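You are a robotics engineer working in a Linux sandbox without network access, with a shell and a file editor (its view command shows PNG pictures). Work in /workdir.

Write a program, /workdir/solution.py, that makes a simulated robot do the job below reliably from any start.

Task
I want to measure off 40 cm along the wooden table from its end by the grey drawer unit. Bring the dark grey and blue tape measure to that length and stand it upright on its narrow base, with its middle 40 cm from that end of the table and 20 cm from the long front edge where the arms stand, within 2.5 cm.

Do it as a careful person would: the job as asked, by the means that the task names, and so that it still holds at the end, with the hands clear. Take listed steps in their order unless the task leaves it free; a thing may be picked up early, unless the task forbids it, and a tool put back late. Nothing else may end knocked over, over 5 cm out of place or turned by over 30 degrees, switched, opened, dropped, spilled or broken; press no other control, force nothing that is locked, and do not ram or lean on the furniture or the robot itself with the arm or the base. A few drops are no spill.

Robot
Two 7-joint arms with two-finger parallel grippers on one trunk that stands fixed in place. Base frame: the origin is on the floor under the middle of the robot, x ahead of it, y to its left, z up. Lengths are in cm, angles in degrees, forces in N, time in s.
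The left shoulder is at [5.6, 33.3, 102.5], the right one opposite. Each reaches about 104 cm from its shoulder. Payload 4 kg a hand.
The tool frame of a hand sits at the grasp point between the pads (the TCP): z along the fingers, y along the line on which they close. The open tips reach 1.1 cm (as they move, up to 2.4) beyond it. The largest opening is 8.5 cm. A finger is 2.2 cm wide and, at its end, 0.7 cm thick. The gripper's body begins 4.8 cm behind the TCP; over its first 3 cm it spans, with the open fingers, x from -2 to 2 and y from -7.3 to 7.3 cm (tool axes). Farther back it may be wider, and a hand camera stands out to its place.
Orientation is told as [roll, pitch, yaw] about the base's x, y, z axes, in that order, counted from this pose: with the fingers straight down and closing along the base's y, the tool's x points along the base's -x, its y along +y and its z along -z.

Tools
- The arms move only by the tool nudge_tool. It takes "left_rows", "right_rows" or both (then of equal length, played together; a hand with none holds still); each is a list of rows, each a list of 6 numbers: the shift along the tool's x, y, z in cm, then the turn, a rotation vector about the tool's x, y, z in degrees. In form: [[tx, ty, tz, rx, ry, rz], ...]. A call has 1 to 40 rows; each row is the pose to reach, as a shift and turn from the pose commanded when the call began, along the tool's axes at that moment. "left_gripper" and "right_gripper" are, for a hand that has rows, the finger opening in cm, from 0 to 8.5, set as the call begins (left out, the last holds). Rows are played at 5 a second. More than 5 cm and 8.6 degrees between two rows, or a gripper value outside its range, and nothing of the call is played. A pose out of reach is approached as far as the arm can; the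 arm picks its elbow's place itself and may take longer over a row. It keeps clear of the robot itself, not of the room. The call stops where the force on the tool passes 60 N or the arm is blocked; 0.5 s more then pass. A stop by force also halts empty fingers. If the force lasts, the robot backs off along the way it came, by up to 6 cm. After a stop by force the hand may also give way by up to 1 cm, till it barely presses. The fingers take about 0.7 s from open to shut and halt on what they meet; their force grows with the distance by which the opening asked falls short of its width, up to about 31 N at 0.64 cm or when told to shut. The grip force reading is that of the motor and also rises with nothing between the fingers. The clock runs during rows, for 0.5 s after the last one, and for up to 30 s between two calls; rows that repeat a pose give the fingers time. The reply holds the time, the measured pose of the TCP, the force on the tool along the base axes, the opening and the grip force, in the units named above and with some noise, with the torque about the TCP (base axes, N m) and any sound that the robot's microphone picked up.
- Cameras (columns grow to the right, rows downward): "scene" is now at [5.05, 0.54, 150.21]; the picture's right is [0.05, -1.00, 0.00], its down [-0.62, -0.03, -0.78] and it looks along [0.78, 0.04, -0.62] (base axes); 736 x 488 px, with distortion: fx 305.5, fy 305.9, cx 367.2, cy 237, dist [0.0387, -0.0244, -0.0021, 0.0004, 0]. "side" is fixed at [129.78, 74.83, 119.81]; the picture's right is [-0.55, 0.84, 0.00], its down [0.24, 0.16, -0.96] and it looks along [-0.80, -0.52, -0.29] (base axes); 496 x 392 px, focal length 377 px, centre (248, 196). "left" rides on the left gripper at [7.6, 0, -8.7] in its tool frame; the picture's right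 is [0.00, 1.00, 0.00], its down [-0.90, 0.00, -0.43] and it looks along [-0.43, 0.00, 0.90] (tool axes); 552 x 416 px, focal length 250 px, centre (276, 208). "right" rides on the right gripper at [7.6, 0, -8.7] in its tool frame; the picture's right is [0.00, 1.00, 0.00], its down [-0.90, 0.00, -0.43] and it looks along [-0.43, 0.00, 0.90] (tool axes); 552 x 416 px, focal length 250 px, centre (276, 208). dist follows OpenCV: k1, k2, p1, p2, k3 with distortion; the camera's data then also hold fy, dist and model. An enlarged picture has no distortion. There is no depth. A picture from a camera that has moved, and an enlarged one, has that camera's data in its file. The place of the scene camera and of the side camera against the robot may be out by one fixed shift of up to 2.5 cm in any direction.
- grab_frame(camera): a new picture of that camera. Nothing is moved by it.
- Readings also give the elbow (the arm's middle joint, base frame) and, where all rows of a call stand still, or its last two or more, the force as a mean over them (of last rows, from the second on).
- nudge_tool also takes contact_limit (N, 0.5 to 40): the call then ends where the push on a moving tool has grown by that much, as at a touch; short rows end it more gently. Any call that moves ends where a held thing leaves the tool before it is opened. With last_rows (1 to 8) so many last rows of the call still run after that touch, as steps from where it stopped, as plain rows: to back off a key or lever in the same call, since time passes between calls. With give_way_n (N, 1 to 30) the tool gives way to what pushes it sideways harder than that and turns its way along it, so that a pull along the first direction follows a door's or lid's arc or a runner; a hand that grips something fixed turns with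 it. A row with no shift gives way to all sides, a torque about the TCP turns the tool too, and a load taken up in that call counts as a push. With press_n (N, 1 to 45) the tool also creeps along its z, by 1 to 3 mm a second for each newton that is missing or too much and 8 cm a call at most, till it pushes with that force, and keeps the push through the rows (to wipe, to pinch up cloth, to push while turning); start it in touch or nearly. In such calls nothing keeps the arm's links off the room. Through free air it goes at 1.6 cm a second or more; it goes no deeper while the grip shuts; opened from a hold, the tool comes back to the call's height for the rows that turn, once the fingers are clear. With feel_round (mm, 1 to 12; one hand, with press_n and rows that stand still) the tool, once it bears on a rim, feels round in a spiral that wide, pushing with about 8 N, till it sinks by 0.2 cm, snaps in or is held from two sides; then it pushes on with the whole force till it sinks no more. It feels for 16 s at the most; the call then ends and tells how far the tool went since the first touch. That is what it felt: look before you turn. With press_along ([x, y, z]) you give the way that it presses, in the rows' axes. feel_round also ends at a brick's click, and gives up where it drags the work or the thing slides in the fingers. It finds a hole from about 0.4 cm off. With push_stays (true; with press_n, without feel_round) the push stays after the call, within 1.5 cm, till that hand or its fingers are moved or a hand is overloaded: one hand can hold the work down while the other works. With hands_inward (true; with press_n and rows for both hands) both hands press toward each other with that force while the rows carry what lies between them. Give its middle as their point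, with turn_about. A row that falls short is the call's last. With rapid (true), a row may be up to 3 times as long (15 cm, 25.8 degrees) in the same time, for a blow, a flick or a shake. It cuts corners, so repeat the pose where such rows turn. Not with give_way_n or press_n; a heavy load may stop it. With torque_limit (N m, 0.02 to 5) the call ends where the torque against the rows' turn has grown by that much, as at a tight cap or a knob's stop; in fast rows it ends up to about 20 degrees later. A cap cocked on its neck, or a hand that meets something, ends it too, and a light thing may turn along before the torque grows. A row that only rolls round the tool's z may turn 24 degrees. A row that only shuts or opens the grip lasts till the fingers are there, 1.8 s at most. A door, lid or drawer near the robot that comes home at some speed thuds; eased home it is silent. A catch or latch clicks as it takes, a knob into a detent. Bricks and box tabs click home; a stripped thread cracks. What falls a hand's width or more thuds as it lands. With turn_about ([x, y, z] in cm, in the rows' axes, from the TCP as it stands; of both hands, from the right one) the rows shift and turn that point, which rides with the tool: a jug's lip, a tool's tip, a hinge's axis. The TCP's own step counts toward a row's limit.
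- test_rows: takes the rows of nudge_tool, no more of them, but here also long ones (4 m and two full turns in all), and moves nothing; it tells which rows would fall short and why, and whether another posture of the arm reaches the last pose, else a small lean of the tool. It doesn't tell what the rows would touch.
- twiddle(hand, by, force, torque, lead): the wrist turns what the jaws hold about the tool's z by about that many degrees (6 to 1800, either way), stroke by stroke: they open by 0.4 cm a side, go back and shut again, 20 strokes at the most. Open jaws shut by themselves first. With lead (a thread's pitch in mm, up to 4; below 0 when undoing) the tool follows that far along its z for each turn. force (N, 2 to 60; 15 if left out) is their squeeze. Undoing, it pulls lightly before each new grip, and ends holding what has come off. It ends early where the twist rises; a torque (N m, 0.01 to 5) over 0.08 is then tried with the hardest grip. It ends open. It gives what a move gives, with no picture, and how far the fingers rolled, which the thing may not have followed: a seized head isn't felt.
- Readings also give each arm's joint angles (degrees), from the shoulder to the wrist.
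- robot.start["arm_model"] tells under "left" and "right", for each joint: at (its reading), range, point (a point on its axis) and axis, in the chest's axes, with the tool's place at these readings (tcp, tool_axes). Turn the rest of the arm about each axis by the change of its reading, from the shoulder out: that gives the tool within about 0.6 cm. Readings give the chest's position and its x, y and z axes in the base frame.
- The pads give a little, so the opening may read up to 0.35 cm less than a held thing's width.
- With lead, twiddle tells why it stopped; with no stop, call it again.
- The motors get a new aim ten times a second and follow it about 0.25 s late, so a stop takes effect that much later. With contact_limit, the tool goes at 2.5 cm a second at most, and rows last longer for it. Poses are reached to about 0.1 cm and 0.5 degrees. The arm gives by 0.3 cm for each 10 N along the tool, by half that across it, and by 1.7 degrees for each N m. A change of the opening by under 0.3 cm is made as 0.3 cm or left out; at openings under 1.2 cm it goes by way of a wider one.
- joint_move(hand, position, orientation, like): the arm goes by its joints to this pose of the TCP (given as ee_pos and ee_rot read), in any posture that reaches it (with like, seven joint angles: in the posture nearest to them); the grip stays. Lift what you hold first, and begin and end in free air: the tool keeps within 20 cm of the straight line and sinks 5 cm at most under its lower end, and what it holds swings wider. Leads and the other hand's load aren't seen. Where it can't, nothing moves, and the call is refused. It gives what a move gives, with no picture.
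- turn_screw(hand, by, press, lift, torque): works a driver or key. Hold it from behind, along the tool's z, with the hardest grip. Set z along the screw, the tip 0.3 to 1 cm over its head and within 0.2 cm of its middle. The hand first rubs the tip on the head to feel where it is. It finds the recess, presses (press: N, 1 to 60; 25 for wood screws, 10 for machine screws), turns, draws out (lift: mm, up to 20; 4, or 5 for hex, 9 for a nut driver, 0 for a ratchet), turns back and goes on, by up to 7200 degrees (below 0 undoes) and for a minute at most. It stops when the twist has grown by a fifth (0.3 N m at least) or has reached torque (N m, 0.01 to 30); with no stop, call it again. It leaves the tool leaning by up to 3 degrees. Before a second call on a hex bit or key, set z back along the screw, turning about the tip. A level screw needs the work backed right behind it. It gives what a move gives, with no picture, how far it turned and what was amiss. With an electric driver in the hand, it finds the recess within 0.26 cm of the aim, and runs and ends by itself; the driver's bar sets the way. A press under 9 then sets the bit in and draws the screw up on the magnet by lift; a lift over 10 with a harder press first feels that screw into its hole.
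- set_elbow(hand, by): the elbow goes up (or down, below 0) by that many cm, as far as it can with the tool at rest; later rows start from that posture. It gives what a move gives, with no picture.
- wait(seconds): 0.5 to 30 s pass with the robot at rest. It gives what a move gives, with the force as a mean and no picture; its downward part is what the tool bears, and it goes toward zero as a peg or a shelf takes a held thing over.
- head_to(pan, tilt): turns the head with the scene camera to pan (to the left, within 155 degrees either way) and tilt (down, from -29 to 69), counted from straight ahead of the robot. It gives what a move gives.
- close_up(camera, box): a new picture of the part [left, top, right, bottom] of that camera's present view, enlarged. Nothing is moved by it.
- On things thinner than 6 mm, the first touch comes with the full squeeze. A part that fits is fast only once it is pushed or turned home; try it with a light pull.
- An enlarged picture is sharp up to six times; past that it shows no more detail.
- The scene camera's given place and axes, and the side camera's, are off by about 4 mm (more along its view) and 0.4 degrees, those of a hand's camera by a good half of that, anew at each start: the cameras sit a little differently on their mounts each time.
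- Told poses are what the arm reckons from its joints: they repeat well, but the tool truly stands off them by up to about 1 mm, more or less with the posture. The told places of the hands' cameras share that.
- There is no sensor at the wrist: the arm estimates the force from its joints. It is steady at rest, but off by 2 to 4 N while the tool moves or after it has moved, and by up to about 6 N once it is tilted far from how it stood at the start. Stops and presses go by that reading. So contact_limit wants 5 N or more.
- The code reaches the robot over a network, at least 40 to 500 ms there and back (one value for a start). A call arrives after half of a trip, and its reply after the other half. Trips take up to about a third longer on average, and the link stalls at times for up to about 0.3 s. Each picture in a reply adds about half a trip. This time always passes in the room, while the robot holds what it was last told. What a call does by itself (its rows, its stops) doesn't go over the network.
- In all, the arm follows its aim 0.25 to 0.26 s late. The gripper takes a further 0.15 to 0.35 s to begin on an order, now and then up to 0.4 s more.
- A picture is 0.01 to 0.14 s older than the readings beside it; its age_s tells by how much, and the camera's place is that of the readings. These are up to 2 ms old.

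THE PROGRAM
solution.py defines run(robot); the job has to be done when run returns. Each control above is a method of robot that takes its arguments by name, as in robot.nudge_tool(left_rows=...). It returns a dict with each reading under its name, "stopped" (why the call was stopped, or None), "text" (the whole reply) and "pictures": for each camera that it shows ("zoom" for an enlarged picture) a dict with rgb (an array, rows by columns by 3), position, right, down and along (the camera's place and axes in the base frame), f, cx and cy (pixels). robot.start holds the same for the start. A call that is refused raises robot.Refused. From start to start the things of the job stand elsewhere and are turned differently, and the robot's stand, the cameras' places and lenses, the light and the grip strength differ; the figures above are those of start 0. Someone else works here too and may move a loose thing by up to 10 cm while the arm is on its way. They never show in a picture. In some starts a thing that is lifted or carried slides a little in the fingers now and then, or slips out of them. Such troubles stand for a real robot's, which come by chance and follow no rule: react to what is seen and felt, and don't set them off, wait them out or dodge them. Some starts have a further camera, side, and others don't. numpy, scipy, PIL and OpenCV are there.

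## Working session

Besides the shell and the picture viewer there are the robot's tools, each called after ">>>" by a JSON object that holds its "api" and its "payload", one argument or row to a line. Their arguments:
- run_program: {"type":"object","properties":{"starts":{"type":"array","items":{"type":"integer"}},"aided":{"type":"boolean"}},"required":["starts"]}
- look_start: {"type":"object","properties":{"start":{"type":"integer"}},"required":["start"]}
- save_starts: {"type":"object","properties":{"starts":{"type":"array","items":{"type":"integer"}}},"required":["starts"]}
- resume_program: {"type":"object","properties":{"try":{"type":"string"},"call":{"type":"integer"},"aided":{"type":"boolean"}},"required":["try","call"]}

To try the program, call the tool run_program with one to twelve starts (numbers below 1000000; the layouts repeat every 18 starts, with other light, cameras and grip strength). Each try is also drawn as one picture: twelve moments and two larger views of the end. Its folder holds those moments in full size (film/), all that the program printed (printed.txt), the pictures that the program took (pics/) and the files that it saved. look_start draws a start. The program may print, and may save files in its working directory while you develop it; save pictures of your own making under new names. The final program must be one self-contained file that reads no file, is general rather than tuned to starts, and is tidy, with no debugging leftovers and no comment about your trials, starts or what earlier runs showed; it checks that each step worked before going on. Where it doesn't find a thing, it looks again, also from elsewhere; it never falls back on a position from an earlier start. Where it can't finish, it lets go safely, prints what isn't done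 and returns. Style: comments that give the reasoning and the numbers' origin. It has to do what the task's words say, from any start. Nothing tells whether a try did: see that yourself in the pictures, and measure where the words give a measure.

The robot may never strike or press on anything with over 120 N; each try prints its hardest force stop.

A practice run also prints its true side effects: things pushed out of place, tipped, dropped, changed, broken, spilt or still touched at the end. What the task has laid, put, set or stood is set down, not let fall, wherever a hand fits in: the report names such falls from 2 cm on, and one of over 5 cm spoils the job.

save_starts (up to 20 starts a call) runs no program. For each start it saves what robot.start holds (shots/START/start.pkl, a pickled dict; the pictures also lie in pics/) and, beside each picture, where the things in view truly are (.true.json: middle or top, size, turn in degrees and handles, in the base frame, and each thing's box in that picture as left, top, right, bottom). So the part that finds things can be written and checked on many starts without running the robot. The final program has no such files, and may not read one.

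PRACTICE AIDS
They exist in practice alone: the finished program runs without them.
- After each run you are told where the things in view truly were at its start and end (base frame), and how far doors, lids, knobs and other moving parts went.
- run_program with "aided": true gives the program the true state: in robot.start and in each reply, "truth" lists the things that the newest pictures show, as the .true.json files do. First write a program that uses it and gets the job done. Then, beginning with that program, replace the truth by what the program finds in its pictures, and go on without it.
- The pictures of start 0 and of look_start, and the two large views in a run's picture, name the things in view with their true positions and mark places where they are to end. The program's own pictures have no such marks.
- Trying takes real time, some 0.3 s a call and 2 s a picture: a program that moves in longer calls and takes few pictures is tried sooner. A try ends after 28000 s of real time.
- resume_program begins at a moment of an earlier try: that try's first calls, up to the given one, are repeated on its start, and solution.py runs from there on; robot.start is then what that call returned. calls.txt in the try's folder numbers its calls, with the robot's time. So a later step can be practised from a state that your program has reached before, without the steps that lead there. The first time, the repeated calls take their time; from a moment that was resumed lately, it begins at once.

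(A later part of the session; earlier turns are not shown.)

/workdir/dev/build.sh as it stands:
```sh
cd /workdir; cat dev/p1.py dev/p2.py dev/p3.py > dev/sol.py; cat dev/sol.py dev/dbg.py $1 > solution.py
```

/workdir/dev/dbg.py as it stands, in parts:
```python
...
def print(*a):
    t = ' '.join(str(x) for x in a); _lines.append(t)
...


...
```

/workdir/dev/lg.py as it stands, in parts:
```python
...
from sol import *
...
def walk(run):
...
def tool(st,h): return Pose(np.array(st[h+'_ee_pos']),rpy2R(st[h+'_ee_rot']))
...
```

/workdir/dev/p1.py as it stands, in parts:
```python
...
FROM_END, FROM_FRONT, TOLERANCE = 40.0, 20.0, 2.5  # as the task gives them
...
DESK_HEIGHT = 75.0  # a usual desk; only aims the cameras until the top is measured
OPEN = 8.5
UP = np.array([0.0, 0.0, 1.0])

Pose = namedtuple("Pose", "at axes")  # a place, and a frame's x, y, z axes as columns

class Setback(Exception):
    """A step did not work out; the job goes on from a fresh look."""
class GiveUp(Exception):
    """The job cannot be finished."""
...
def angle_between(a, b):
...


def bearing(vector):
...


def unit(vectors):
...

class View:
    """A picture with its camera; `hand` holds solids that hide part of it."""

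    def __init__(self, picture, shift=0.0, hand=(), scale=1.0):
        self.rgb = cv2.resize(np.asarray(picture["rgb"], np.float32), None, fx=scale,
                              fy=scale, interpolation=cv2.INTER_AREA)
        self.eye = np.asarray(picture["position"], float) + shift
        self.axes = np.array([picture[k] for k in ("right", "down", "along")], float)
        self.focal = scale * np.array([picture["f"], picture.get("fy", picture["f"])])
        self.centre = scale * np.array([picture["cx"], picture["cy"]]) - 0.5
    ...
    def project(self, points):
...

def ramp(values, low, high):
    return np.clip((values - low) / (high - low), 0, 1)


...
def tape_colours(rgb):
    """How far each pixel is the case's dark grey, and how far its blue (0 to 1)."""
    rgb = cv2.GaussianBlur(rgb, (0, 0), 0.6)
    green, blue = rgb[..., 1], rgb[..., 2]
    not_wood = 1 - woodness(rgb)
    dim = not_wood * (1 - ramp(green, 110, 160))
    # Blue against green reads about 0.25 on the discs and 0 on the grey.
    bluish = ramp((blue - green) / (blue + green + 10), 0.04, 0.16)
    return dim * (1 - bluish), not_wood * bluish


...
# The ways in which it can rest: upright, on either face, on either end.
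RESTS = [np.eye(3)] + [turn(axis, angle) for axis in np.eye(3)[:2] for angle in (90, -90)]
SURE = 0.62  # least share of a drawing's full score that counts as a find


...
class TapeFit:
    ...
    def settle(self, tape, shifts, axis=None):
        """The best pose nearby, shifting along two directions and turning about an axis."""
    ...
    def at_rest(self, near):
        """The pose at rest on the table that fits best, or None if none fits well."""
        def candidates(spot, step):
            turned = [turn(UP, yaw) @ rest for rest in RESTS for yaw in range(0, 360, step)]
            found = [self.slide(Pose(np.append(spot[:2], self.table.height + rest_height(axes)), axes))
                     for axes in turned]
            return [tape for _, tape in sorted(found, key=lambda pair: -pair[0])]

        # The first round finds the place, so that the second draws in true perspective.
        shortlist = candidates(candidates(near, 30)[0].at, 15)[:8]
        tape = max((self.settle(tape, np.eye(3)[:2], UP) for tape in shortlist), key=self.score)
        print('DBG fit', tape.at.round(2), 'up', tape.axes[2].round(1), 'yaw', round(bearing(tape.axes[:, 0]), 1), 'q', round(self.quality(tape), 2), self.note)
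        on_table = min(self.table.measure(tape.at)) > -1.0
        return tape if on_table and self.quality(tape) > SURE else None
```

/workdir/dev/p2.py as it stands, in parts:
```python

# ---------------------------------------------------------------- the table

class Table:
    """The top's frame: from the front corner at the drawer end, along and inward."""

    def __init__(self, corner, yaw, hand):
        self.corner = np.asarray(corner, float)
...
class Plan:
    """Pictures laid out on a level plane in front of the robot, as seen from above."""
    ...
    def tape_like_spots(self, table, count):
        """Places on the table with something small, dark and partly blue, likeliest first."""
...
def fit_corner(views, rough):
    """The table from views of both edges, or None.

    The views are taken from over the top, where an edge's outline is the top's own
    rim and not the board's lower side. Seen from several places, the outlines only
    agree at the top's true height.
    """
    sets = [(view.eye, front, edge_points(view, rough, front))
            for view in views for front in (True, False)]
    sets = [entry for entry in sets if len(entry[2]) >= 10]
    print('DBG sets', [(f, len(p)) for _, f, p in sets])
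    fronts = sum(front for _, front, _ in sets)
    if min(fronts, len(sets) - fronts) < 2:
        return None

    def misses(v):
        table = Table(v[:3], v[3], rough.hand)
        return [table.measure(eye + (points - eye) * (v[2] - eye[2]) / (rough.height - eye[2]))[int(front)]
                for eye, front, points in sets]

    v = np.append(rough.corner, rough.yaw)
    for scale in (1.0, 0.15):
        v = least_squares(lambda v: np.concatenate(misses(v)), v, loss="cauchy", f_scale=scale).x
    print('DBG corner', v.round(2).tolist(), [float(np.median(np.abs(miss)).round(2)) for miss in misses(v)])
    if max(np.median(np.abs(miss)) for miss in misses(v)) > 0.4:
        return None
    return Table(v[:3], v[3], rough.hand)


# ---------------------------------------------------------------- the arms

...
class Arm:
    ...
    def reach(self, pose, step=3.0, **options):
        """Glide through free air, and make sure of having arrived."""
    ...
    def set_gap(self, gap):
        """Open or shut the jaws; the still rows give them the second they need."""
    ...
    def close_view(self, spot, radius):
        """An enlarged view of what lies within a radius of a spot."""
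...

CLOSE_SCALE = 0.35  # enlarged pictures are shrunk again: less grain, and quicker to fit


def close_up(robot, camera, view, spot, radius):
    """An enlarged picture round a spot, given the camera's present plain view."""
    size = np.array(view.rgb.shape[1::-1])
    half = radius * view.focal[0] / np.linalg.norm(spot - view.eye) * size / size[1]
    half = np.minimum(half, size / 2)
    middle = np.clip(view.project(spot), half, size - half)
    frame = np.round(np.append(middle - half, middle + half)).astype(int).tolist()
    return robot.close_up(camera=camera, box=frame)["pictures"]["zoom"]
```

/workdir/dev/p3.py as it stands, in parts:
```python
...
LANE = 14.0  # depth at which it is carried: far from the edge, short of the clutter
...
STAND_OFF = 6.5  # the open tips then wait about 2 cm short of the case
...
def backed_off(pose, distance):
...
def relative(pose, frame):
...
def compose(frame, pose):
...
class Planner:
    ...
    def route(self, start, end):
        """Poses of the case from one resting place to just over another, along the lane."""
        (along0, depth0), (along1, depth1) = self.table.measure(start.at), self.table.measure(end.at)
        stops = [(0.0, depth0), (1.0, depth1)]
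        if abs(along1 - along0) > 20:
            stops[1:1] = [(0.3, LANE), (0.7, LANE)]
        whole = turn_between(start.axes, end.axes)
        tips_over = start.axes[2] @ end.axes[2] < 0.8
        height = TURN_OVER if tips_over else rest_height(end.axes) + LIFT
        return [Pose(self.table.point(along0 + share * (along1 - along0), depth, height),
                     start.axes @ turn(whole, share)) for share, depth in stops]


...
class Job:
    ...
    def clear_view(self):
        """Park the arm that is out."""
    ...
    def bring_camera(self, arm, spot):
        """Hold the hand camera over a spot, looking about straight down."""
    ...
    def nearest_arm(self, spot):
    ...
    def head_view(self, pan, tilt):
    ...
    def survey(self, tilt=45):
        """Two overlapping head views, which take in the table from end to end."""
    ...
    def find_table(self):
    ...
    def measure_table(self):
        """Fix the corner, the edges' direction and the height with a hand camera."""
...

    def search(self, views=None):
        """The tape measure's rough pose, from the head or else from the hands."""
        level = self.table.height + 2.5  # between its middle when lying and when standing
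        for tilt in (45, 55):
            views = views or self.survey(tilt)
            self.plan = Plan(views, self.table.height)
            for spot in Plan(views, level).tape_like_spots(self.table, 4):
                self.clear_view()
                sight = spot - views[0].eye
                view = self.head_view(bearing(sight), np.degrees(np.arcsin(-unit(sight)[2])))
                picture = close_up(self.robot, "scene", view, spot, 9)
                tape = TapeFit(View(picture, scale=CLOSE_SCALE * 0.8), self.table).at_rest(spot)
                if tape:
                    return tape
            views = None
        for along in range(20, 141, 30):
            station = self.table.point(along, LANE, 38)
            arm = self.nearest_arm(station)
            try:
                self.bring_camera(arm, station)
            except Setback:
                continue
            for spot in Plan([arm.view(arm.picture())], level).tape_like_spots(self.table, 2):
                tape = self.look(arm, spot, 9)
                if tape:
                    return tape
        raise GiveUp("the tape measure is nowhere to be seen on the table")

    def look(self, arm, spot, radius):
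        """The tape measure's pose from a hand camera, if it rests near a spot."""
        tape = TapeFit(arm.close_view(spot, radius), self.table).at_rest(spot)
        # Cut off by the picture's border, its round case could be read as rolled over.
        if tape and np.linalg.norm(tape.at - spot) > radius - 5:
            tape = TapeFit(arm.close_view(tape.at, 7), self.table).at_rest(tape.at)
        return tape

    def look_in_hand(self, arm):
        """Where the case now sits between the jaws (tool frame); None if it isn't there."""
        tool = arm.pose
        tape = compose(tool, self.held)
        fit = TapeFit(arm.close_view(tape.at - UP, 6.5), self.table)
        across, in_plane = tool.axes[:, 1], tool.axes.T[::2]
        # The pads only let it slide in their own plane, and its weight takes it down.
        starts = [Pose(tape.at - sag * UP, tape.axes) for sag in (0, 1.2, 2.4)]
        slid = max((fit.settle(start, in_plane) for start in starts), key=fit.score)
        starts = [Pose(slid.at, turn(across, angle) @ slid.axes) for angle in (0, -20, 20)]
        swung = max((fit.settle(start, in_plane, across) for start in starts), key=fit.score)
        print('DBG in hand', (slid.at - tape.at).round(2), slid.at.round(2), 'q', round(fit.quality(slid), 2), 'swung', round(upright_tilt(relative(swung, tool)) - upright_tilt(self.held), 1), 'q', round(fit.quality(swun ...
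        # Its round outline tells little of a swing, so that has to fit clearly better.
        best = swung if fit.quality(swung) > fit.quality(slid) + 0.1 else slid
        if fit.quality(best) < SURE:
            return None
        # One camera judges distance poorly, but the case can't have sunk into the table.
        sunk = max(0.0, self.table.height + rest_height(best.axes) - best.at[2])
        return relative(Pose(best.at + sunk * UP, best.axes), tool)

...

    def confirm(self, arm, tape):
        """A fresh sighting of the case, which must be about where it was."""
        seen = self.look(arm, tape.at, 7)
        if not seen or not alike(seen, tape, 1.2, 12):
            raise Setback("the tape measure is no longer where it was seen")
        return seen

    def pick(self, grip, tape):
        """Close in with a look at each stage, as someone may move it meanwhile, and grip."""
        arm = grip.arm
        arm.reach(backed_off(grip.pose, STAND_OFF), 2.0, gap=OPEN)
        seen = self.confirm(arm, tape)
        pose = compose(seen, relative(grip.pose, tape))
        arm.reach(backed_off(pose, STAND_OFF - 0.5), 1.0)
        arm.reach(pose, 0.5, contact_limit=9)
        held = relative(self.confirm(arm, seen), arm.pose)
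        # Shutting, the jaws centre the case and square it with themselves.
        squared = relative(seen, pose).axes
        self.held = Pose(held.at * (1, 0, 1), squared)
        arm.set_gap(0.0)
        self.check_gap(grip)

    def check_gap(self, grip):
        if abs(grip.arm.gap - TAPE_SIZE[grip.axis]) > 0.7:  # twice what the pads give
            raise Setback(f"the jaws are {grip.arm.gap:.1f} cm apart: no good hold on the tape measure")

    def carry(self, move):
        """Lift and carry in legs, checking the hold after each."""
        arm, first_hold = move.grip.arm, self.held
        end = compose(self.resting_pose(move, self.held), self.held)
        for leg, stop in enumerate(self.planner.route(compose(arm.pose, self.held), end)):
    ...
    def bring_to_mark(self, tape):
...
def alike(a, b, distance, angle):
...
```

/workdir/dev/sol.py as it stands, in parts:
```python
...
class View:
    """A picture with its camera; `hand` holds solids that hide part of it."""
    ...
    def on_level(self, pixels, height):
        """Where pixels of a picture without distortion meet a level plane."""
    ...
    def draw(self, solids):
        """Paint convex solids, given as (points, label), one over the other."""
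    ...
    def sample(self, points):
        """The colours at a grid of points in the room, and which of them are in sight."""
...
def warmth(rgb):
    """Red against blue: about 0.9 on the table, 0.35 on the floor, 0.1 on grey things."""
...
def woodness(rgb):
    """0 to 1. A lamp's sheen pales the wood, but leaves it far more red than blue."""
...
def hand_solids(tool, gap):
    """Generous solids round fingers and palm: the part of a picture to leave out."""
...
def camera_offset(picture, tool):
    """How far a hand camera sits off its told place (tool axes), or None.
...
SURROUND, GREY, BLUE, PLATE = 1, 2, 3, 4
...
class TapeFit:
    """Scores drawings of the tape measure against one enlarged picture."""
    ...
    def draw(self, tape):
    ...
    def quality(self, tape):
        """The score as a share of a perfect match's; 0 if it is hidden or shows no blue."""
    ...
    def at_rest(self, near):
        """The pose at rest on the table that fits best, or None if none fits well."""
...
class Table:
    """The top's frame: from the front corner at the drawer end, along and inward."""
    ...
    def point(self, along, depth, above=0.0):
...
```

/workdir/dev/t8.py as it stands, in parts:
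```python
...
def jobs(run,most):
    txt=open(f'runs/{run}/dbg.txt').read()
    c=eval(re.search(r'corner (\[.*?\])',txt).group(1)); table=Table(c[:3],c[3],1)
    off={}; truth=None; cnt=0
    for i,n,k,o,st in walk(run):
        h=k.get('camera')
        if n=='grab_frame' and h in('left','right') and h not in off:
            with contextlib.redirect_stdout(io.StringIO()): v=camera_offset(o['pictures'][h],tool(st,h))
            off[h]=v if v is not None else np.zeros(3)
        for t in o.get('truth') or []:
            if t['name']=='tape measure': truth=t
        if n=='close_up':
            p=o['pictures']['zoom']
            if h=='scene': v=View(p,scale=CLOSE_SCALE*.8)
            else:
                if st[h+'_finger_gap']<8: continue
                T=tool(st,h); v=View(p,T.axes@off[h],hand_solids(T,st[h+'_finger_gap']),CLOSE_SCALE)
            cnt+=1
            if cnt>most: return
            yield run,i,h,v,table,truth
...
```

View /workdir/dev/a.png

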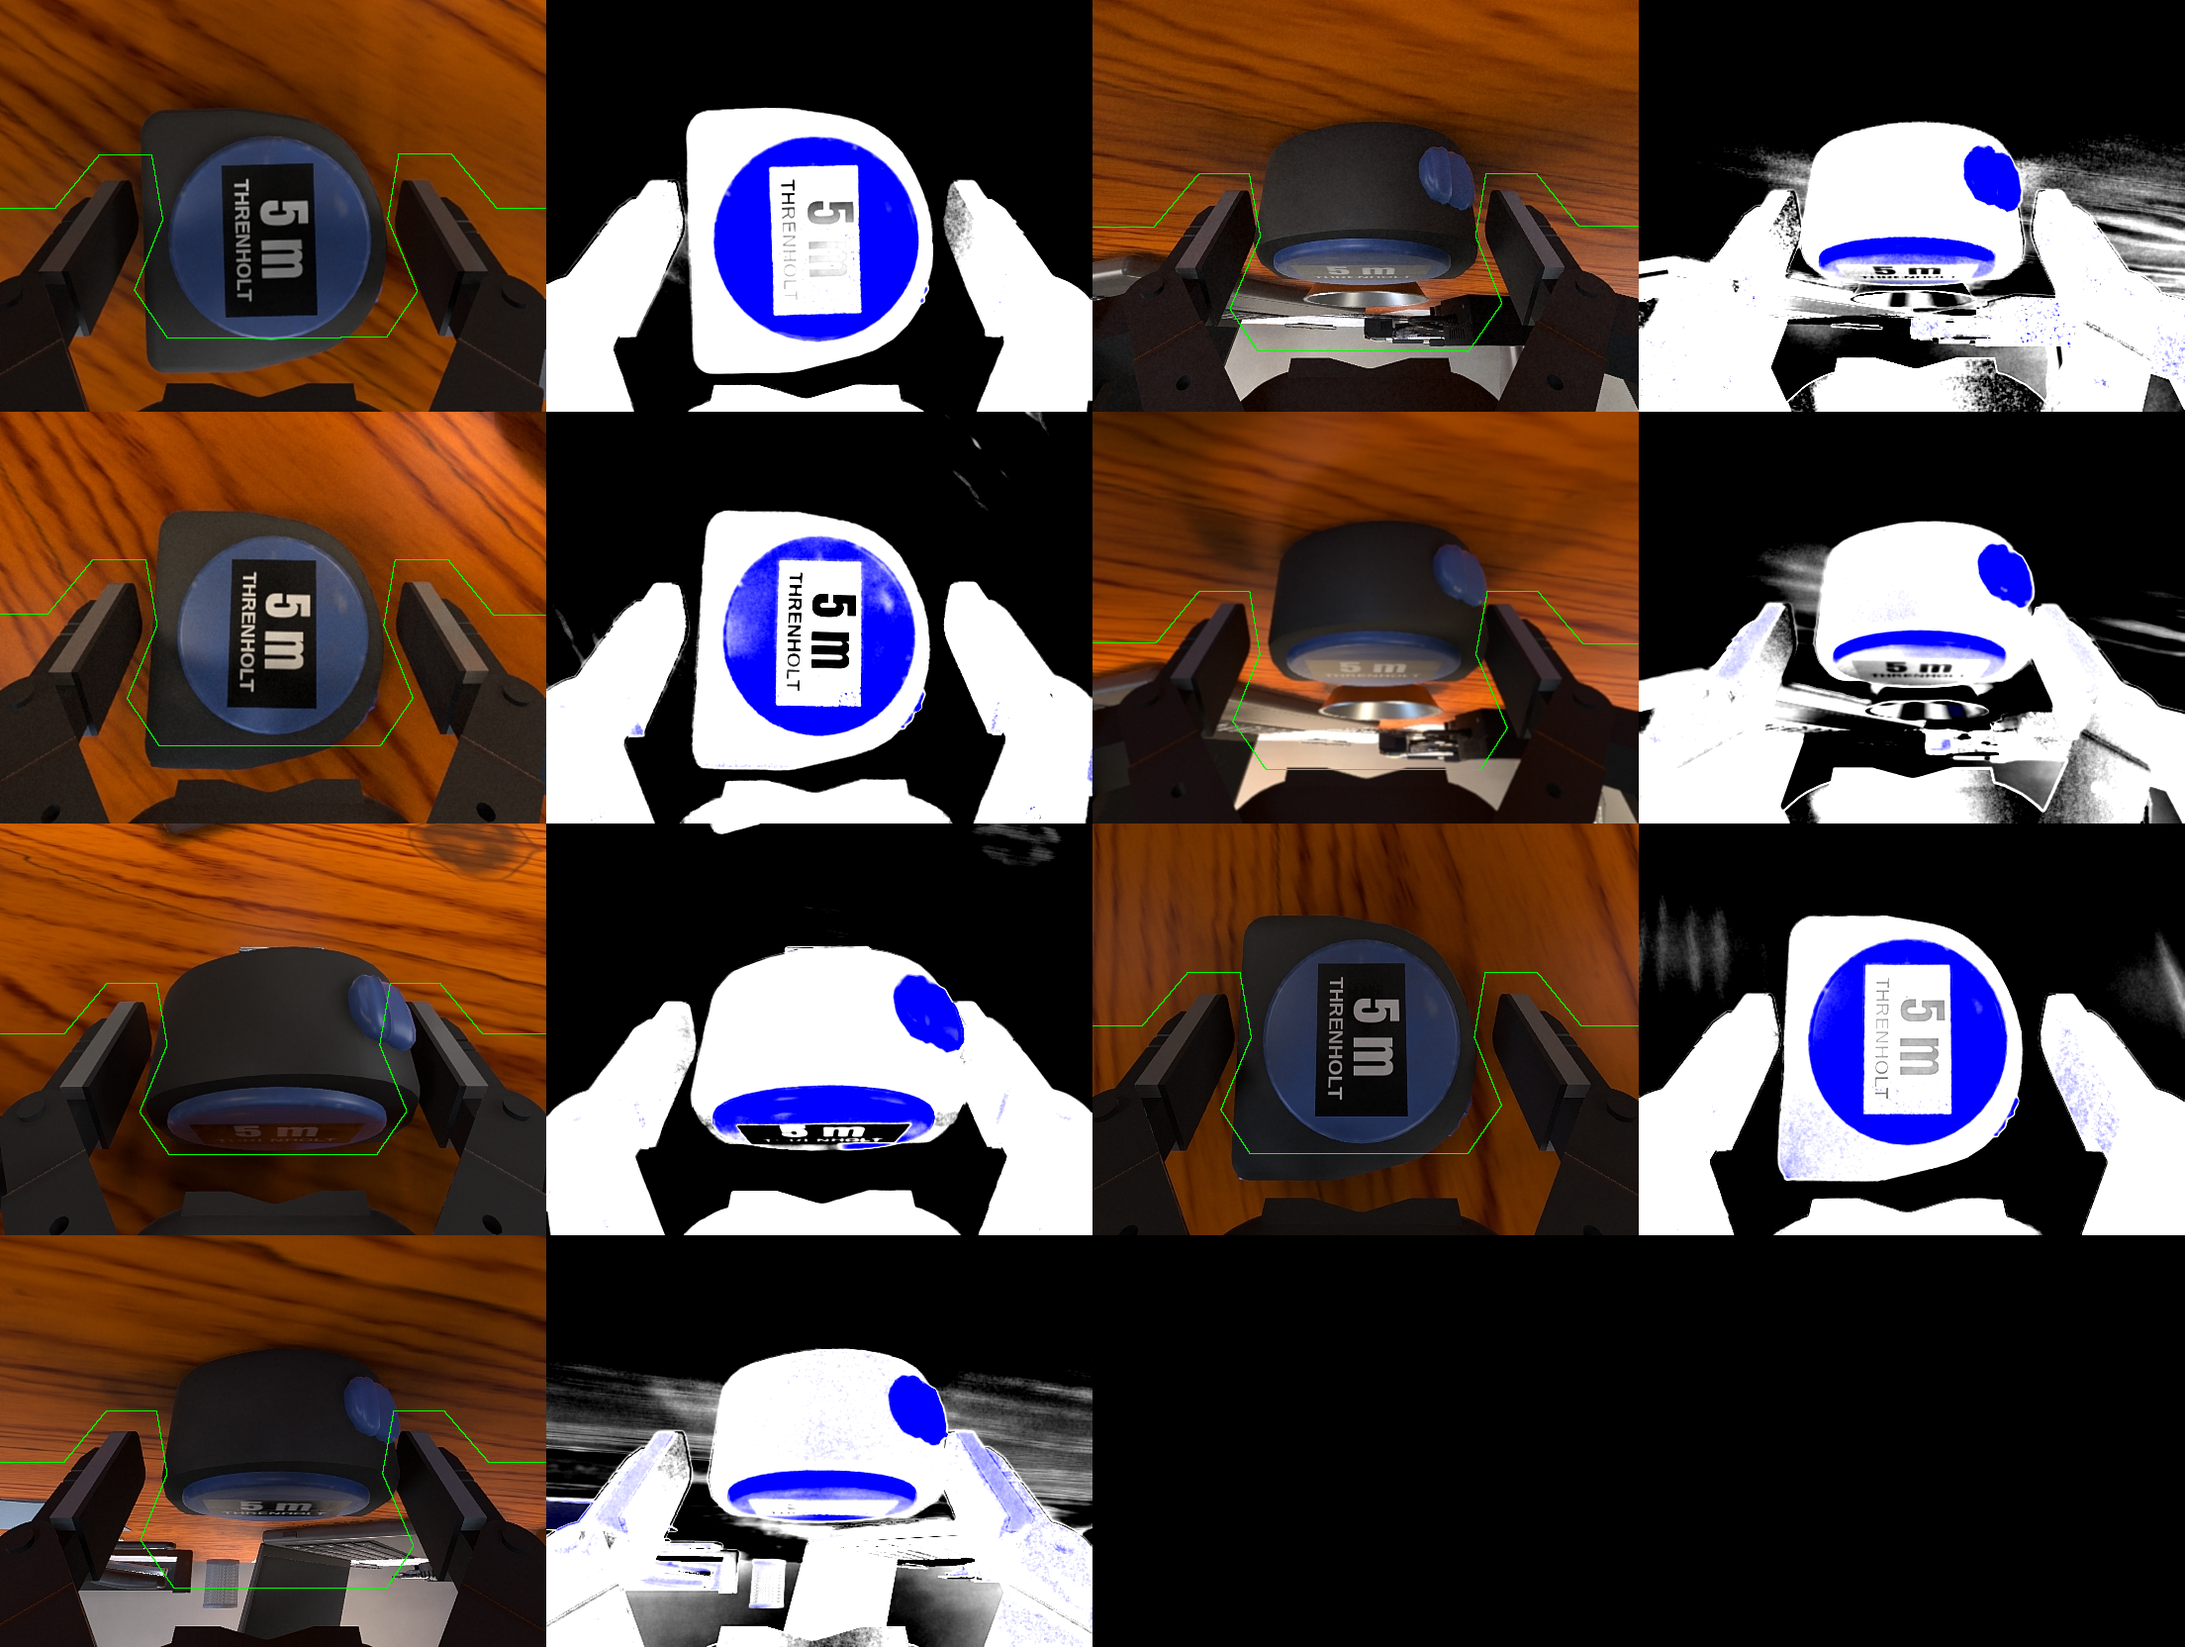

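```bash
cd /workdir && cat > dev/t11.py <<'E'
from lg import *
import glob,re,io,contextlib
from t8 import jobs
seen=set()
for d in sorted(glob.glob('runs/00[3-6]_start*')):
    run=d[5:]
    if not glob.glob(d+'/dbg.txt'): continue
    for _,i,h,v,table,truth in jobs(run,2):
        key=(run.split('start')[1],h)
        if key in seen: continue
        seen.add(key)
        f=TapeFit(v,table); near=v.on_level(np.array(v.rgb.shape[1::-1])/2,table.height+3.3)
        with contextlib.redirect_stdout(io.StringIO()): t=f.at_rest(near)
        if not t: continue
        L=f.draw(t); rgb=v.rgb; idx=(rgb[...,2]-rgb[...,1])/(rgb[...,2]+rgb[...,1]+10)
        m=lambda l: cv2.erode((L==l).astype(np.uint8),np.ones((3,3)))>0
        wood=woodness(rgb)>0.5
        print(key,'q %.2f'%f.quality(t),'grey idx',np.percentile(idx[m(GREY)],[25,50,90]).round(2),'blue idx',np.percentile(idx[m(BLUE)],[20,50,80]).round(2),'grey warmth',np.percentile(warmth(rgb)[m(GREY)],[50,90]).round(2),'G',np.percentile(rgb[...,1][m(GREY)],[50,95]).round(),'wood',np.percentile(warmth(rgb)[wood],[10,50]).round(2))
E
python dev/t11.py
```

```text
('1', 'scene') q 0.74 grey idx [-0.06 -0.05 -0.02] blue idx [0.2  0.23 0.25] grey warmth [0.12 0.23] G [37. 60.] wood [0.81 0.94]
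('1', 'right') q 0.78 grey idx [-0.05 -0.04 -0.02] blue idx [0.16 0.2  0.23] grey warmth [0.07 0.14] G [41. 61.] wood [0.93 0.96]
('2', 'scene') q 0.76 grey idx [-0.05 -0.03  0.01] blue idx [0.23 0.26 0.28] grey warmth [0.1  0.18] G [35. 46.] wood [0.76 0.95]
('2', 'right') q 0.77 grey idx [-0.04 -0.03  0.  ] blue idx [0.18 0.22 0.24] grey warmth [0.08 0.13] G [34. 43.] wood [0.93 0.96]
('3', 'scene') q 0.78 grey idx [-0.02  0.01  0.03] blue idx [0.25 0.28 0.29] grey warmth [0.05 0.21] G [35. 45.] wood [0.73 0.96]
('3', 'left') q 0.82 grey idx [-0.01  0.    0.04] blue idx [0.23 0.25 0.27] grey warmth [0.02 0.07] G [37. 49.] wood [0.93 0.96]
('4', 'scene') q 0.75 grey idx [-0.06 -0.04 -0.01] blue idx [0.21 0.26 0.27] grey warmth [0.15 0.24] G [27. 38.] wood [0.81 0.94]
('4', 'left') q 0.82 grey idx [-0.06 -0.04 -0.01] blue idx [0.18 0.22 0.24] grey warmth [0.11 0.18] G [27. 39.] wood [0.83 0.95]
('5', 'scene') q 0.77 grey idx [-0.05 -0.03  0.02] blue idx [0.22 0.26 0.28] grey warmth [0.08 0.24] G [34. 43.] wood [0.75 0.95]
('5', 'left') q 0.81 grey idx [-0.08 -0.06 -0.02] blue idx [0.19 0.22 0.26] grey warmth [0.14 0.24] G [28. 32.] wood [0.71 0.95]
('6', 'scene') q 0.77 grey idx [-0.05 -0.03  0.  ] blue idx [0.21 0.26 0.28] grey warmth [0.09 0.18] G [32. 51.] wood [0.75 0.89]
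('6', 'right') q 0.78 grey idx [-0.06 -0.05 -0.03] blue idx [0.15 0.19 0.21] grey warmth [0.15 0.19] G [35. 44.] wood [0.91 0.96]
('7', 'scene') q 0.72 grey idx [-0.03 -0.02  0.05] blue idx [0.23 0.29 0.32] grey warmth [0.05 0.19] G [36. 55.] wood [0.74 0.96]
('7', 'right') q 0.80 grey idx [-0.04 -0.03 -0.01] blue idx [0.18 0.21 0.23] grey warmth [0.08 0.12] G [44. 56.] wood [0.93 0.96]
('8', 'scene') q 0.76 grey idx [-0.04 -0.01  0.02] blue idx [0.24 0.27 0.29] grey warmth [0.09 0.2 ] G [35. 45.] wood [0.76 0.96]
('8', 'left') q 0.82 grey idx [-0.06 -0.04  0.  ] blue idx [0.21 0.24 0.28] grey warmth [0.09 0.17] G [34. 43.] wood [0.78 0.95]
('9', 'scene') q 0.78 grey idx [-0.04 -0.03  0.  ] blue idx [0.22 0.26 0.28] grey warmth [0.08 0.17] G [36. 57.] wood [0.92 0.95]
('9', 'left') q 0.85 grey idx [-0.05 -0.03 -0.01] blue idx [0.19 0.23 0.25] grey warmth [0.07 0.15] G [32. 55.] wood [0.87 0.95]
('10', 'scene') q 0.76 grey idx [-0.07 -0.03  0.02] blue idx [0.23 0.27 0.28] grey warmth [0.1  0.25] G [30. 38.] wood [0.76 0.96]
('10', 'left') q 0.78 grey idx [-0.1  -0.07 -0.01] blue idx [0.19 0.22 0.25] grey warmth [0.13 0.24] G [35. 40.] wood [0.76 0.95]
('11', 'scene') q 0.71 grey idx [-0.07 -0.04  0.01] blue idx [0.22 0.27 0.29] grey warmth [0.09 0.22] G [28. 36.] wood [0.62 0.8 ]
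('11', 'right') q 0.80 grey idx [-0.05 -0.04 -0.01] blue idx [0.16 0.21 0.23] grey warmth [0.07 0.13] G [38. 45.] wood [0.86 0.96]
('12', 'scene') q 0.77 grey idx [-0.03 -0.01  0.04] blue idx [0.25 0.3  0.32] grey warmth [0.07 0.17] G [25. 35.] wood [0.76 0.92]
('12', 'left') q 0.80 grey idx [-0.09 -0.06 -0.02] blue idx [0.15 0.18 0.2 ] grey warmth [0.16 0.29] G [32. 47.] wood [0.9  0.95]
('13', 'scene') q 0.75 grey idx [-0.01  0.01  0.05] blue idx [0.25 0.3  0.32] grey warmth [-0.06  0.09] G [26. 39.] wood [0.65 0.82]
('13', 'right') q 0.82 grey idx [-0.04 -0.02 -0.  ] blue idx [0.18 0.21 0.23] grey warmth [0.07 0.13] G [31. 38.] wood [0.86 0.95]
('14', 'scene') q 0.75 grey idx [-0.04 -0.02  0.02] blue idx [0.23 0.27 0.29] grey warmth [0.08 0.19] G [27. 38.] wood [0.7  0.87]
('14', 'right') q 0.83 grey idx [-0.04 -0.02  0.  ] blue idx [0.19 0.22 0.24] grey warmth [0.07 0.15] G [32. 38.] wood [0.86 0.95]
('15', 'scene') q 0.71 grey idx [-0.04 -0.01  0.05] blue idx [0.25 0.29 0.31] grey warmth [0.07 0.18] G [31. 38.] wood [0.68 0.79]
('15', 'right') q 0.77 grey idx [-0.05 -0.03  0.01] blue idx [0.19 0.22 0.25] grey warmth [0.09 0.14] G [31. 39.] wood [0.88 0.95]
('16', 'scene') q 0.73 grey idx [-0.05 -0.03  0.02] blue idx [0.24 0.28 0.29] grey warmth [0.11 0.26] G [27. 45.] wood [0.7  0.88]
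('16', 'right') q 0.81 grey idx [-0.06 -0.04 -0.  ] blue idx [0.2  0.23 0.27] grey warmth [0.11 0.18] G [38. 47.] wood [0.77 0.94]
('21', 'scene') q 0.74 grey idx [-0.08 -0.04 -0.01] blue idx [0.21 0.25 0.26] grey warmth [0.17 0.36] G [31. 40.] wood [0.79 0.96]
('21', 'left') q 0.73 grey idx [-0.08 -0.06 -0.02] blue idx [0.15 0.18 0.21] grey warmth [0.14 0.2 ] G [38. 48.] wood [0.94 0.96]
('23', 'scene') q 0.80 grey idx [-0.02 -0.    0.02] blue idx [0.25 0.27 0.28] grey warmth [0.04 0.16] G [45. 56.] wood [0.7  0.96]
('23', 'left') q 0.84 grey idx [-0.01  0.01  0.04] blue idx [0.24 0.26 0.29] grey warmth [-0.01  0.11] G [29. 36.] wood [0.78 0.94]
```

```bash
cd /workdir && cat > dev/t12.py <<'E'
from lg import *
import glob,re,io,contextlib
res=[]
for d in sorted(glob.glob('runs/00[5-8]_start*')):
    run=d[5:]
    txt=open(d+'/dbg.txt').read()
    c=eval(re.search(r'corner (\[.*?\])',txt).group(1)); table=Table(c[:3],c[3],1)
    views=[];off=None
    for i,n,k,o,st in walk(run):
        h=k.get('camera')
        if n=='grab_frame' and h=='right':
            T=tool(st,h); p=o['pictures'][h]
            if off is None:
                with contextlib.redirect_stdout(io.StringIO()): off=camera_offset(p,T)
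            else: views.append(View(p,T.axes@off,hand_solids(T,8.5)))
        if len(views)==2: break
    a,b=np.meshgrid(np.arange(5,40,.15),np.arange(3,25,.15))
    def agree(dz):
        S=[v.sample(table.point(a,b,dz)) for v in views]
        ok=S[0][1]&S[1][1]&(woodness(S[0][0])>.5)&(woodness(S[1][0])>.5)
        G=[(s[0][...,0]-cv2.blur(s[0][...,0],(9,9)))[ok] for s in S]
        return np.corrcoef(*G)[0,1]
    dz=np.arange(-1.5,1.5,.05); sc=[agree(z) for z in dz]
    print(run,c,off.round(2),'stereo %.2f'%(c[2]+dz[np.argmax(sc)]),'ncc %.2f %.2f'%(max(sc),min(sc))); res.append((c[2],c[2]+dz[np.argmax(sc)]))
res=np.array(res); print(res.mean(0),res.std(0))
E
python dev/t12.py
```

```text
005_start1 [58.19, -56.9, 75.82, -0.02] [ 0.24  0.13 -0.18] stereo 75.67 ncc 0.95 0.29
005_start2 [63.19, -61.75, 76.08, -0.08] [-0.06 -0.22  0.11] stereo 76.13 ncc 0.98 0.47
005_start6 [63.14, -56.91, 75.57, -0.13] [-0.13  0.25 -0.03] stereo 75.72 ncc 0.98 0.43
005_start7 [62.99, -62.01, 75.74, -0.17] [ 0.08 -0.14 -0.27] stereo 76.59 ncc 0.91 -0.05
005_start8 [68.05, -57.03, 75.72, -0.31] [-0.17 -0.17  0.07] stereo 77.02 ncc 0.83 -0.21
005_start9 [63.27, -51.99, 75.58, 0.08] [ 0.35  0.08 -0.36] stereo 75.73 ncc 0.95 0.39
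006_start10 [63.19, -51.81, 75.97, -0.03] [-0.11 -0.19 -0.26] stereo 76.42 ncc 0.94 0.27
006_start11 [63.17, -61.97, 75.73, -0.33] [ 0.02 -0.3   0.16] stereo 76.88 ncc 0.86 -0.15
006_start12 [63.27, -52.1, 75.34, -0.06] [-0.11 -0.09  0.39] stereo 76.24 ncc 0.92 0.01
006_start13 [63.12, -56.99, 75.58, -0.13] [ 0.46  0.06 -0.23] stereo 75.53 ncc 0.93 0.34
006_start14 [58.14, -61.82, 75.97, -0.1] [-0.24 -0.04  0.45] stereo 76.27 ncc 0.96 0.21
006_start15 [63.14, -56.84, 75.92, -0.2] [-0.06 -0.09 -0.15] stereo 76.07 ncc 0.97 0.35
006_start16 [68.24, -52.06, 75.82, -0.19] [-0.11  0.13  0.44] stereo 75.92 ncc 0.96 0.40
006_start21 [68.2, -51.81, 75.93, 0.08] [ 0.08 -0.12  0.09] stereo 75.93 ncc 0.95 0.41
006_start23 [68.06, -51.97, 75.62, -0.18] [-0.15 -0.21  0.73] stereo 76.22 ncc 0.93 0.06
007_start1 [58.14, -56.84, 75.92, -0.02] [ 0.21  0.12 -0.25] stereo 75.67 ncc 0.94 0.26
007_start13 [63.22, -57.0, 75.58, 0.01] [ 0.51  0.01 -0.18] stereo 75.93 ncc 0.97 0.24
007_start2 [63.12, -61.69, 76.1, -0.1] [-0.1  -0.25  0.05] stereo 76.10 ncc 0.98 0.49
007_start4 [63.13, -52.06, 75.63, -0.02] [ 0.17 -0.12  0.37] stereo 75.93 ncc 0.98 0.27
007_start8 [68.04, -57.04, 75.73, -0.34] [-0.19 -0.15  0.08] stereo 76.63 ncc 0.88 -0.04
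007_start9 [63.32, -52.01, 75.54, 0.08] [ 0.36  0.11 -0.3 ] stereo 75.69 ncc 0.95 0.33
008_start10 [63.19, -51.78, 76.01, -0.03] [-0.13 -0.19 -0.27] stereo 76.36 ncc 0.96 0.36
008_start12 [63.25, -52.07, 75.36, -0.06] [-0.13 -0.11  0.38] stereo 76.31 ncc 0.92 -0.01
008_start13 [63.18, -56.96, 75.6, -0.01] [ 0.48 -0.01 -0.2 ] stereo 76.00 ncc 0.97 0.22
008_start14 [58.15, -61.83, 76.0, -0.02] [-0.23 -0.04  0.43] stereo 76.40 ncc 0.95 0.14
008_start2 [63.14, -61.74, 76.1, -0.14] [-0.08 -0.18  0.08] stereo 75.85 ncc 0.97 0.34
008_start9 [63.32, -51.94, 75.62, 0.09] [ 0.37  0.06 -0.34] stereo 75.82 ncc 0.95 0.38
[75.76222222 76.11222222] [0.21366872 0.37290981]
```

```bash
cd /workdir && python - <<'E'
p=open('dev/p1.py').read()
p=p.replace("0.04, 0.16)","0.04, 0.14)").replace("reads about 0.25 on the discs and 0 on the grey","reads about 0.22 on the discs and -0.03 on the grey")
p=p.replace("UP = np.array([0.0, 0.0, 1.0])\n","UP = np.array([0.0, 0.0, 1.0])\nLEVEL = np.eye(3)[:2]  # the two directions in which things slide on a table\n")
p=p.replace("self.settle(tape, np.eye(3)[:2], UP)","self.settle(tape, LEVEL, UP)").replace("for axis in np.eye(3)[:2] for angle","for axis in LEVEL for angle")
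open('dev/p1.py','w').write(p)
p=open('dev/p2.py').read()
p=p.replace('''    return Table(v[:3], v[3], rough.hand)


# ---''','''    return Table(v[:3] + ROUNDING * UP, v[3], rough.hand)


# ---''')
p=p.replace('''# ---------------------------------------------------------------- the table

''','''# ---------------------------------------------------------------- the table

ROUNDING = 0.25  # the top's rim is rounded off, so its outline lies this far under the top


''')
p=p.replace("agree at the top's true height.","agree at the rim's true height.")
open('dev/p2.py','w').write(p)
p=open('dev/p3.py').read()
old=p[p.index("    def search(self, views=None):"):p.index("    def look(self, arm, spot, radius):")]
new='''    def search(self, views=None):
        """The tape measure's rough pose, from the head or else from the hands."""
        tape = (self.search_with_head(views or self.survey(45))
                or self.search_with_hands() or self.search_with_head(self.survey(55)))
        if not tape:
            raise GiveUp("the tape measure is nowhere to be seen on the table")
        return tape

    def candidates(self, views, count):
        level = self.table.height + 2.5  # between its middle when lying and when standing
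        return Plan(views, level).tape_like_spots(self.table, count)

    def search_with_head(self, views):
        self.plan = Plan(views, self.table.height)
        for spot in self.candidates(views, 6):
            self.clear_view()
            sight = spot - views[0].eye
            view = self.head_view(bearing(sight), np.degrees(np.arcsin(-unit(sight)[2])))
            picture = close_up(self.robot, "scene", view, spot, 9)
            tape = TapeFit(View(picture, scale=HEAD_SCALE), self.table).at_rest(spot)
            if tape:
                return tape
        return None

    def search_with_hands(self):
        """Look down on the table stretch by stretch, as far as the arms reach."""
        for along in range(20, 141, 30):
            station = self.table.point(along, LANE, 38)
            arm = self.nearest_arm(station)
            try:
                self.bring_camera(arm, station)
            except Setback:
                continue
            for spot in self.candidates([arm.view(arm.picture())], 2):
                tape = self.look(arm, spot, 9)
                if tape:
                    return tape
        return None

'''
p=p.replace(old,new)
old=p[p.index("    def confirm(self, arm, tape):"):p.index("    def check_gap(self, grip):")]
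new='''    def pick(self, grip, tape):
        """Close in with a look at each stage, as someone may move it meanwhile, and grip."""
        arm = grip.arm
        arm.reach(backed_off(grip.pose, STAND_OFF), 2.0, gap=OPEN)
        seen = self.look(arm, tape.at, 7)
        if not seen or not alike(seen, tape, 1.2, 12):
            raise Setback("the tape measure is no longer where it was seen")
        pose = compose(seen, relative(grip.pose, tape))
        arm.reach(backed_off(pose, STAND_OFF - 0.5), 1.0)
        arm.reach(pose, 0.5, contact_limit=9)
        # From this close the fingers hide part of it and the discs mirror the room,
        # so this look only has to bear out the last one.
        fit = TapeFit(arm.close_view(seen.at, 7), self.table)
        last = fit.settle(seen, LEVEL, UP)
        print('DBG last', (last.at - seen.at).round(2), round(angle_between(last.axes, seen.axes), 1), 'q', round(fit.quality(last), 2))
        if fit.quality(last) < LIKELY or not alike(last, seen, 1.2, 15):
            raise Setback("the tape measure is not between the fingers")
        # Shutting, the jaws centre the case and square it with themselves.
        self.held = Pose(relative(last, arm.pose).at * (1, 0, 1), relative(seen, pose).axes)
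        arm.set_gap(0.0)
        self.check_gap(grip)

'''
p=p.replace(old,new)
p=p.replace('''        if abs(along1 - along0) > 20:
            stops[1:1] = [(0.3, LANE), (0.7, LANE)]
''','''        among_things = ramp(depth0, FROM_FRONT - 2, FROM_FRONT + 4)  # then straight out first
        if abs(along1 - along0) > 20 or among_things == 1:
            stops[1:1] = [(0.3 * (1 - among_things), LANE), (0.7, LANE)]
''')
p=p.replace("        if fit.quality(best) < SURE:\n","        if fit.quality(best) < LIKELY:\n")
open('dev/p3.py','w').write(p)
p=open('dev/p1.py').read()
p=p.replace("SURE = 0.62  # least share of a drawing's full score that counts as a find\n","# Shares of a drawing's full score: enough for a find, and enough where it is expected.\nSURE, LIKELY = 0.62, 0.45\n")
p=p.replace('''class View:
''','''# Enlarged pictures are shrunk again, which lessens the grain and quickens the fit.
HAND_SCALE, HEAD_SCALE = 0.35, 0.28


class View:
''').replace("pictures\n\n# Enlarged","pictures\n\n# Enlarged")
p=p.replace('''def ramp(values, low, high):''','''def close_up(robot, camera, view, spot, radius):
    """An enlarged picture round a spot, given the camera's present plain view."""
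    size = np.array(view.rgb.shape[1::-1])
    half = radius * view.focal[0] / np.linalg.norm(spot - view.eye) * size / size[1]
    half = np.minimum(half, size / 2)
    middle = np.clip(view.project(spot), half, size - half)
    frame = np.round(np.append(middle - half, middle + half)).astype(int).tolist()
    return robot.close_up(camera=camera, box=frame)["pictures"]["zoom"]


def ramp(values, low, high):''')
open('dev/p1.py','w').write(p)
p=open('dev/p2.py').read()
p=p[:p.index("\n\nCLOSE_SCALE = ")].replace("CLOSE_SCALE","HAND_SCALE")
open('dev/p2.py','w').write(p)
p=open('dev/t8.py').read().replace("CLOSE_SCALE*.8","HEAD_SCALE").replace("CLOSE_SCALE","HAND_SCALE")
open('dev/t8.py','w').write(p)
E
cat > dev/false.py <<'E'

def _work(self):
    views = self.find_table()
    self.plan = Plan(views, DESK_HEIGHT)
    self.measure_table()
    self.clear_view()
    for spot in self.candidates(views, 10):
        sight = spot - views[0].eye
        view = self.head_view(bearing(sight), np.degrees(np.arcsin(-unit(sight)[2])))
        picture = close_up(self.robot, "scene", view, spot, 9)
        TapeFit(View(picture, scale=HEAD_SCALE), self.table).at_rest(spot)
    print('DBG HANDS')
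    for along in range(20, 141, 30):
        station = self.table.point(along, LANE, 38)
        arm = self.nearest_arm(station)
        try:
            self.bring_camera(arm, station)
        except Setback as s:
            print('DBG', s); continue
        for spot in self.candidates([arm.view(arm.picture())], 3):
            tape = self.look(arm, spot, 9)
    print('DBG REAL')
    self.bring_to_mark(self.search_with_hands())
Job.work = _work
E
sh dev/build.sh dev/false.py; tail -5 dev/p2.py
```

```text
        lens = self.robot.start["pictures"][self.name]
        then, now = self.start_pose, self.pose
        # The spot as it would have lain before the camera at the start.
        as_then = placed((spot - now.at) @ now.axes, then)
        return self.view(close_up(self.robot, self.name, View(lens), as_then, radius), HAND_SCALE)
```

>>> {"api": "run_program", "payload": {
  "starts": [25,31,35],
  "aided": true
}}

```text
start 25: the program ran to its end; ended at 169 s after 106 calls; force stops 0; side effects: none; picture: runs/009_start25/film.png
truly, at the start (base frame, cm): tape measure middle [64.4, 32.1, 79.3], turned -90.0 degrees; table front top [76.5, 23.0, 76.0], turned -90.0 degrees
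truly, at the end (base frame, cm): tape measure middle [83.1, -21.9, 79.3], turned -120.0 degrees; table front top [76.5, 23.0, 76.0], turned -90.0 degrees
truly, parts that move: laptop power button slides from 0 (shut) to 2 (open) mm: -0 at the start, -0 to -0 on the way, -0 at the end; current dial turns from 0 (shut) to 240 (open) degrees: -0 at the start, -0 to -0 on the way, -0 at the end; fan tester switch turns from -9 (shut) to 9 (open) degrees: -9 at the start, -9 to -9 on the way, -9 at the end; load switch turns from -9 (shut) to 9 (open) degrees: -9 at the start, -9 to -9 on the way, -9 at the end; blower rotor turns from 0 (shut) to 360 (open) degrees: -0 at the start, -0 to -0 on the way, -0 at the end; laptop lid turns from 0 (shut) to 125 (open) degrees: 108.1 at the start, 108.1 to 108.1 on the way, 108.1 at the end
Done: the tape measure stands 40.2 cm from the drawer end and 20.1 cm from the front edge.

start 31: the program ran to its end; ended at 152 s after 92 calls; force stops 0; side effects: none; picture: runs/009_start31/film.png
truly, at the start (base frame, cm): tape measure middle [69.8, -3.1, 79.3], turned -90.0 degrees; table front top [76.5, 28.0, 76.0], turned -90.0 degrees
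truly, at the end (base frame, cm): tape measure middle [83.2, -16.7, 79.3], turned -122.0 degrees; table front top [76.5, 28.0, 76.0], turned -90.0 degrees
truly, parts that move: laptop power button slides from 0 (shut) to 2 (open) mm: -0 at the start, -0 to -0 on the way, -0 at the end; current dial turns from 0 (shut) to 240 (open) degrees: -0 at the start, -0 to -0 on the way, -0 at the end; fan tester switch turns from -9 (shut) to 9 (open) degrees: -9 at the start, -9 to -9 on the way, -9 at the end; load switch turns from -9 (shut) to 9 (open) degrees: -9 at the start, -9 to -9 on the way, -9 at the end; laptop lid turns from 0 (shut) to 125 (open) degrees: 108.1 at the start, 108.1 to 108.1 on the way, 108.1 at the end
Looking again: the tape measure has slid in the fingers.
Done: the tape measure stands 39.9 cm from the drawer end and 20.1 cm from the front edge.

start 35: the program ran to its end; ended at 184 s after 132 calls; force stops 0; side effects: none; picture: runs/009_start35/film.png
truly, at the start (base frame, cm): tape measure middle [88.6, 32.4, 79.3], turned -90.0 degrees; table front top [81.5, 23.0, 76.0], turned -90.0 degrees
truly, at the end (base frame, cm): tape measure middle [88.2, -21.9, 79.3], turned -152.0 degrees; table front top [81.5, 23.0, 76.0], turned -90.0 degrees
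truly, parts that move: laptop power button slides from 0 (shut) to 2 (open) mm: -0 at the start, -0 to -0 on the way, -0 at the end; current dial turns from 0 (shut) to 240 (open) degrees: -0 at the start, -0 to -0 on the way, -0 at the end; fan tester switch turns from -9 (shut) to 9 (open) degrees: -9 at the start, -9 to -9 on the way, -9 at the end; load switch turns from -9 (shut) to 9 (open) degrees: -9 at the start, -9 to -9 on the way, -9 at the end; blower rotor turns from 0 (shut) to 360 (open) degrees: -0 at the start, -0 to -0 on the way, -0 at the end; laptop lid turns from 0 (shut) to 125 (open) degrees: 108.1 at the start, 108.1 to 108.1 on the way, 108.1 at the end
Done: the tape measure stands 39.8 cm from the drawer end and 19.9 cm from the front edge.
```

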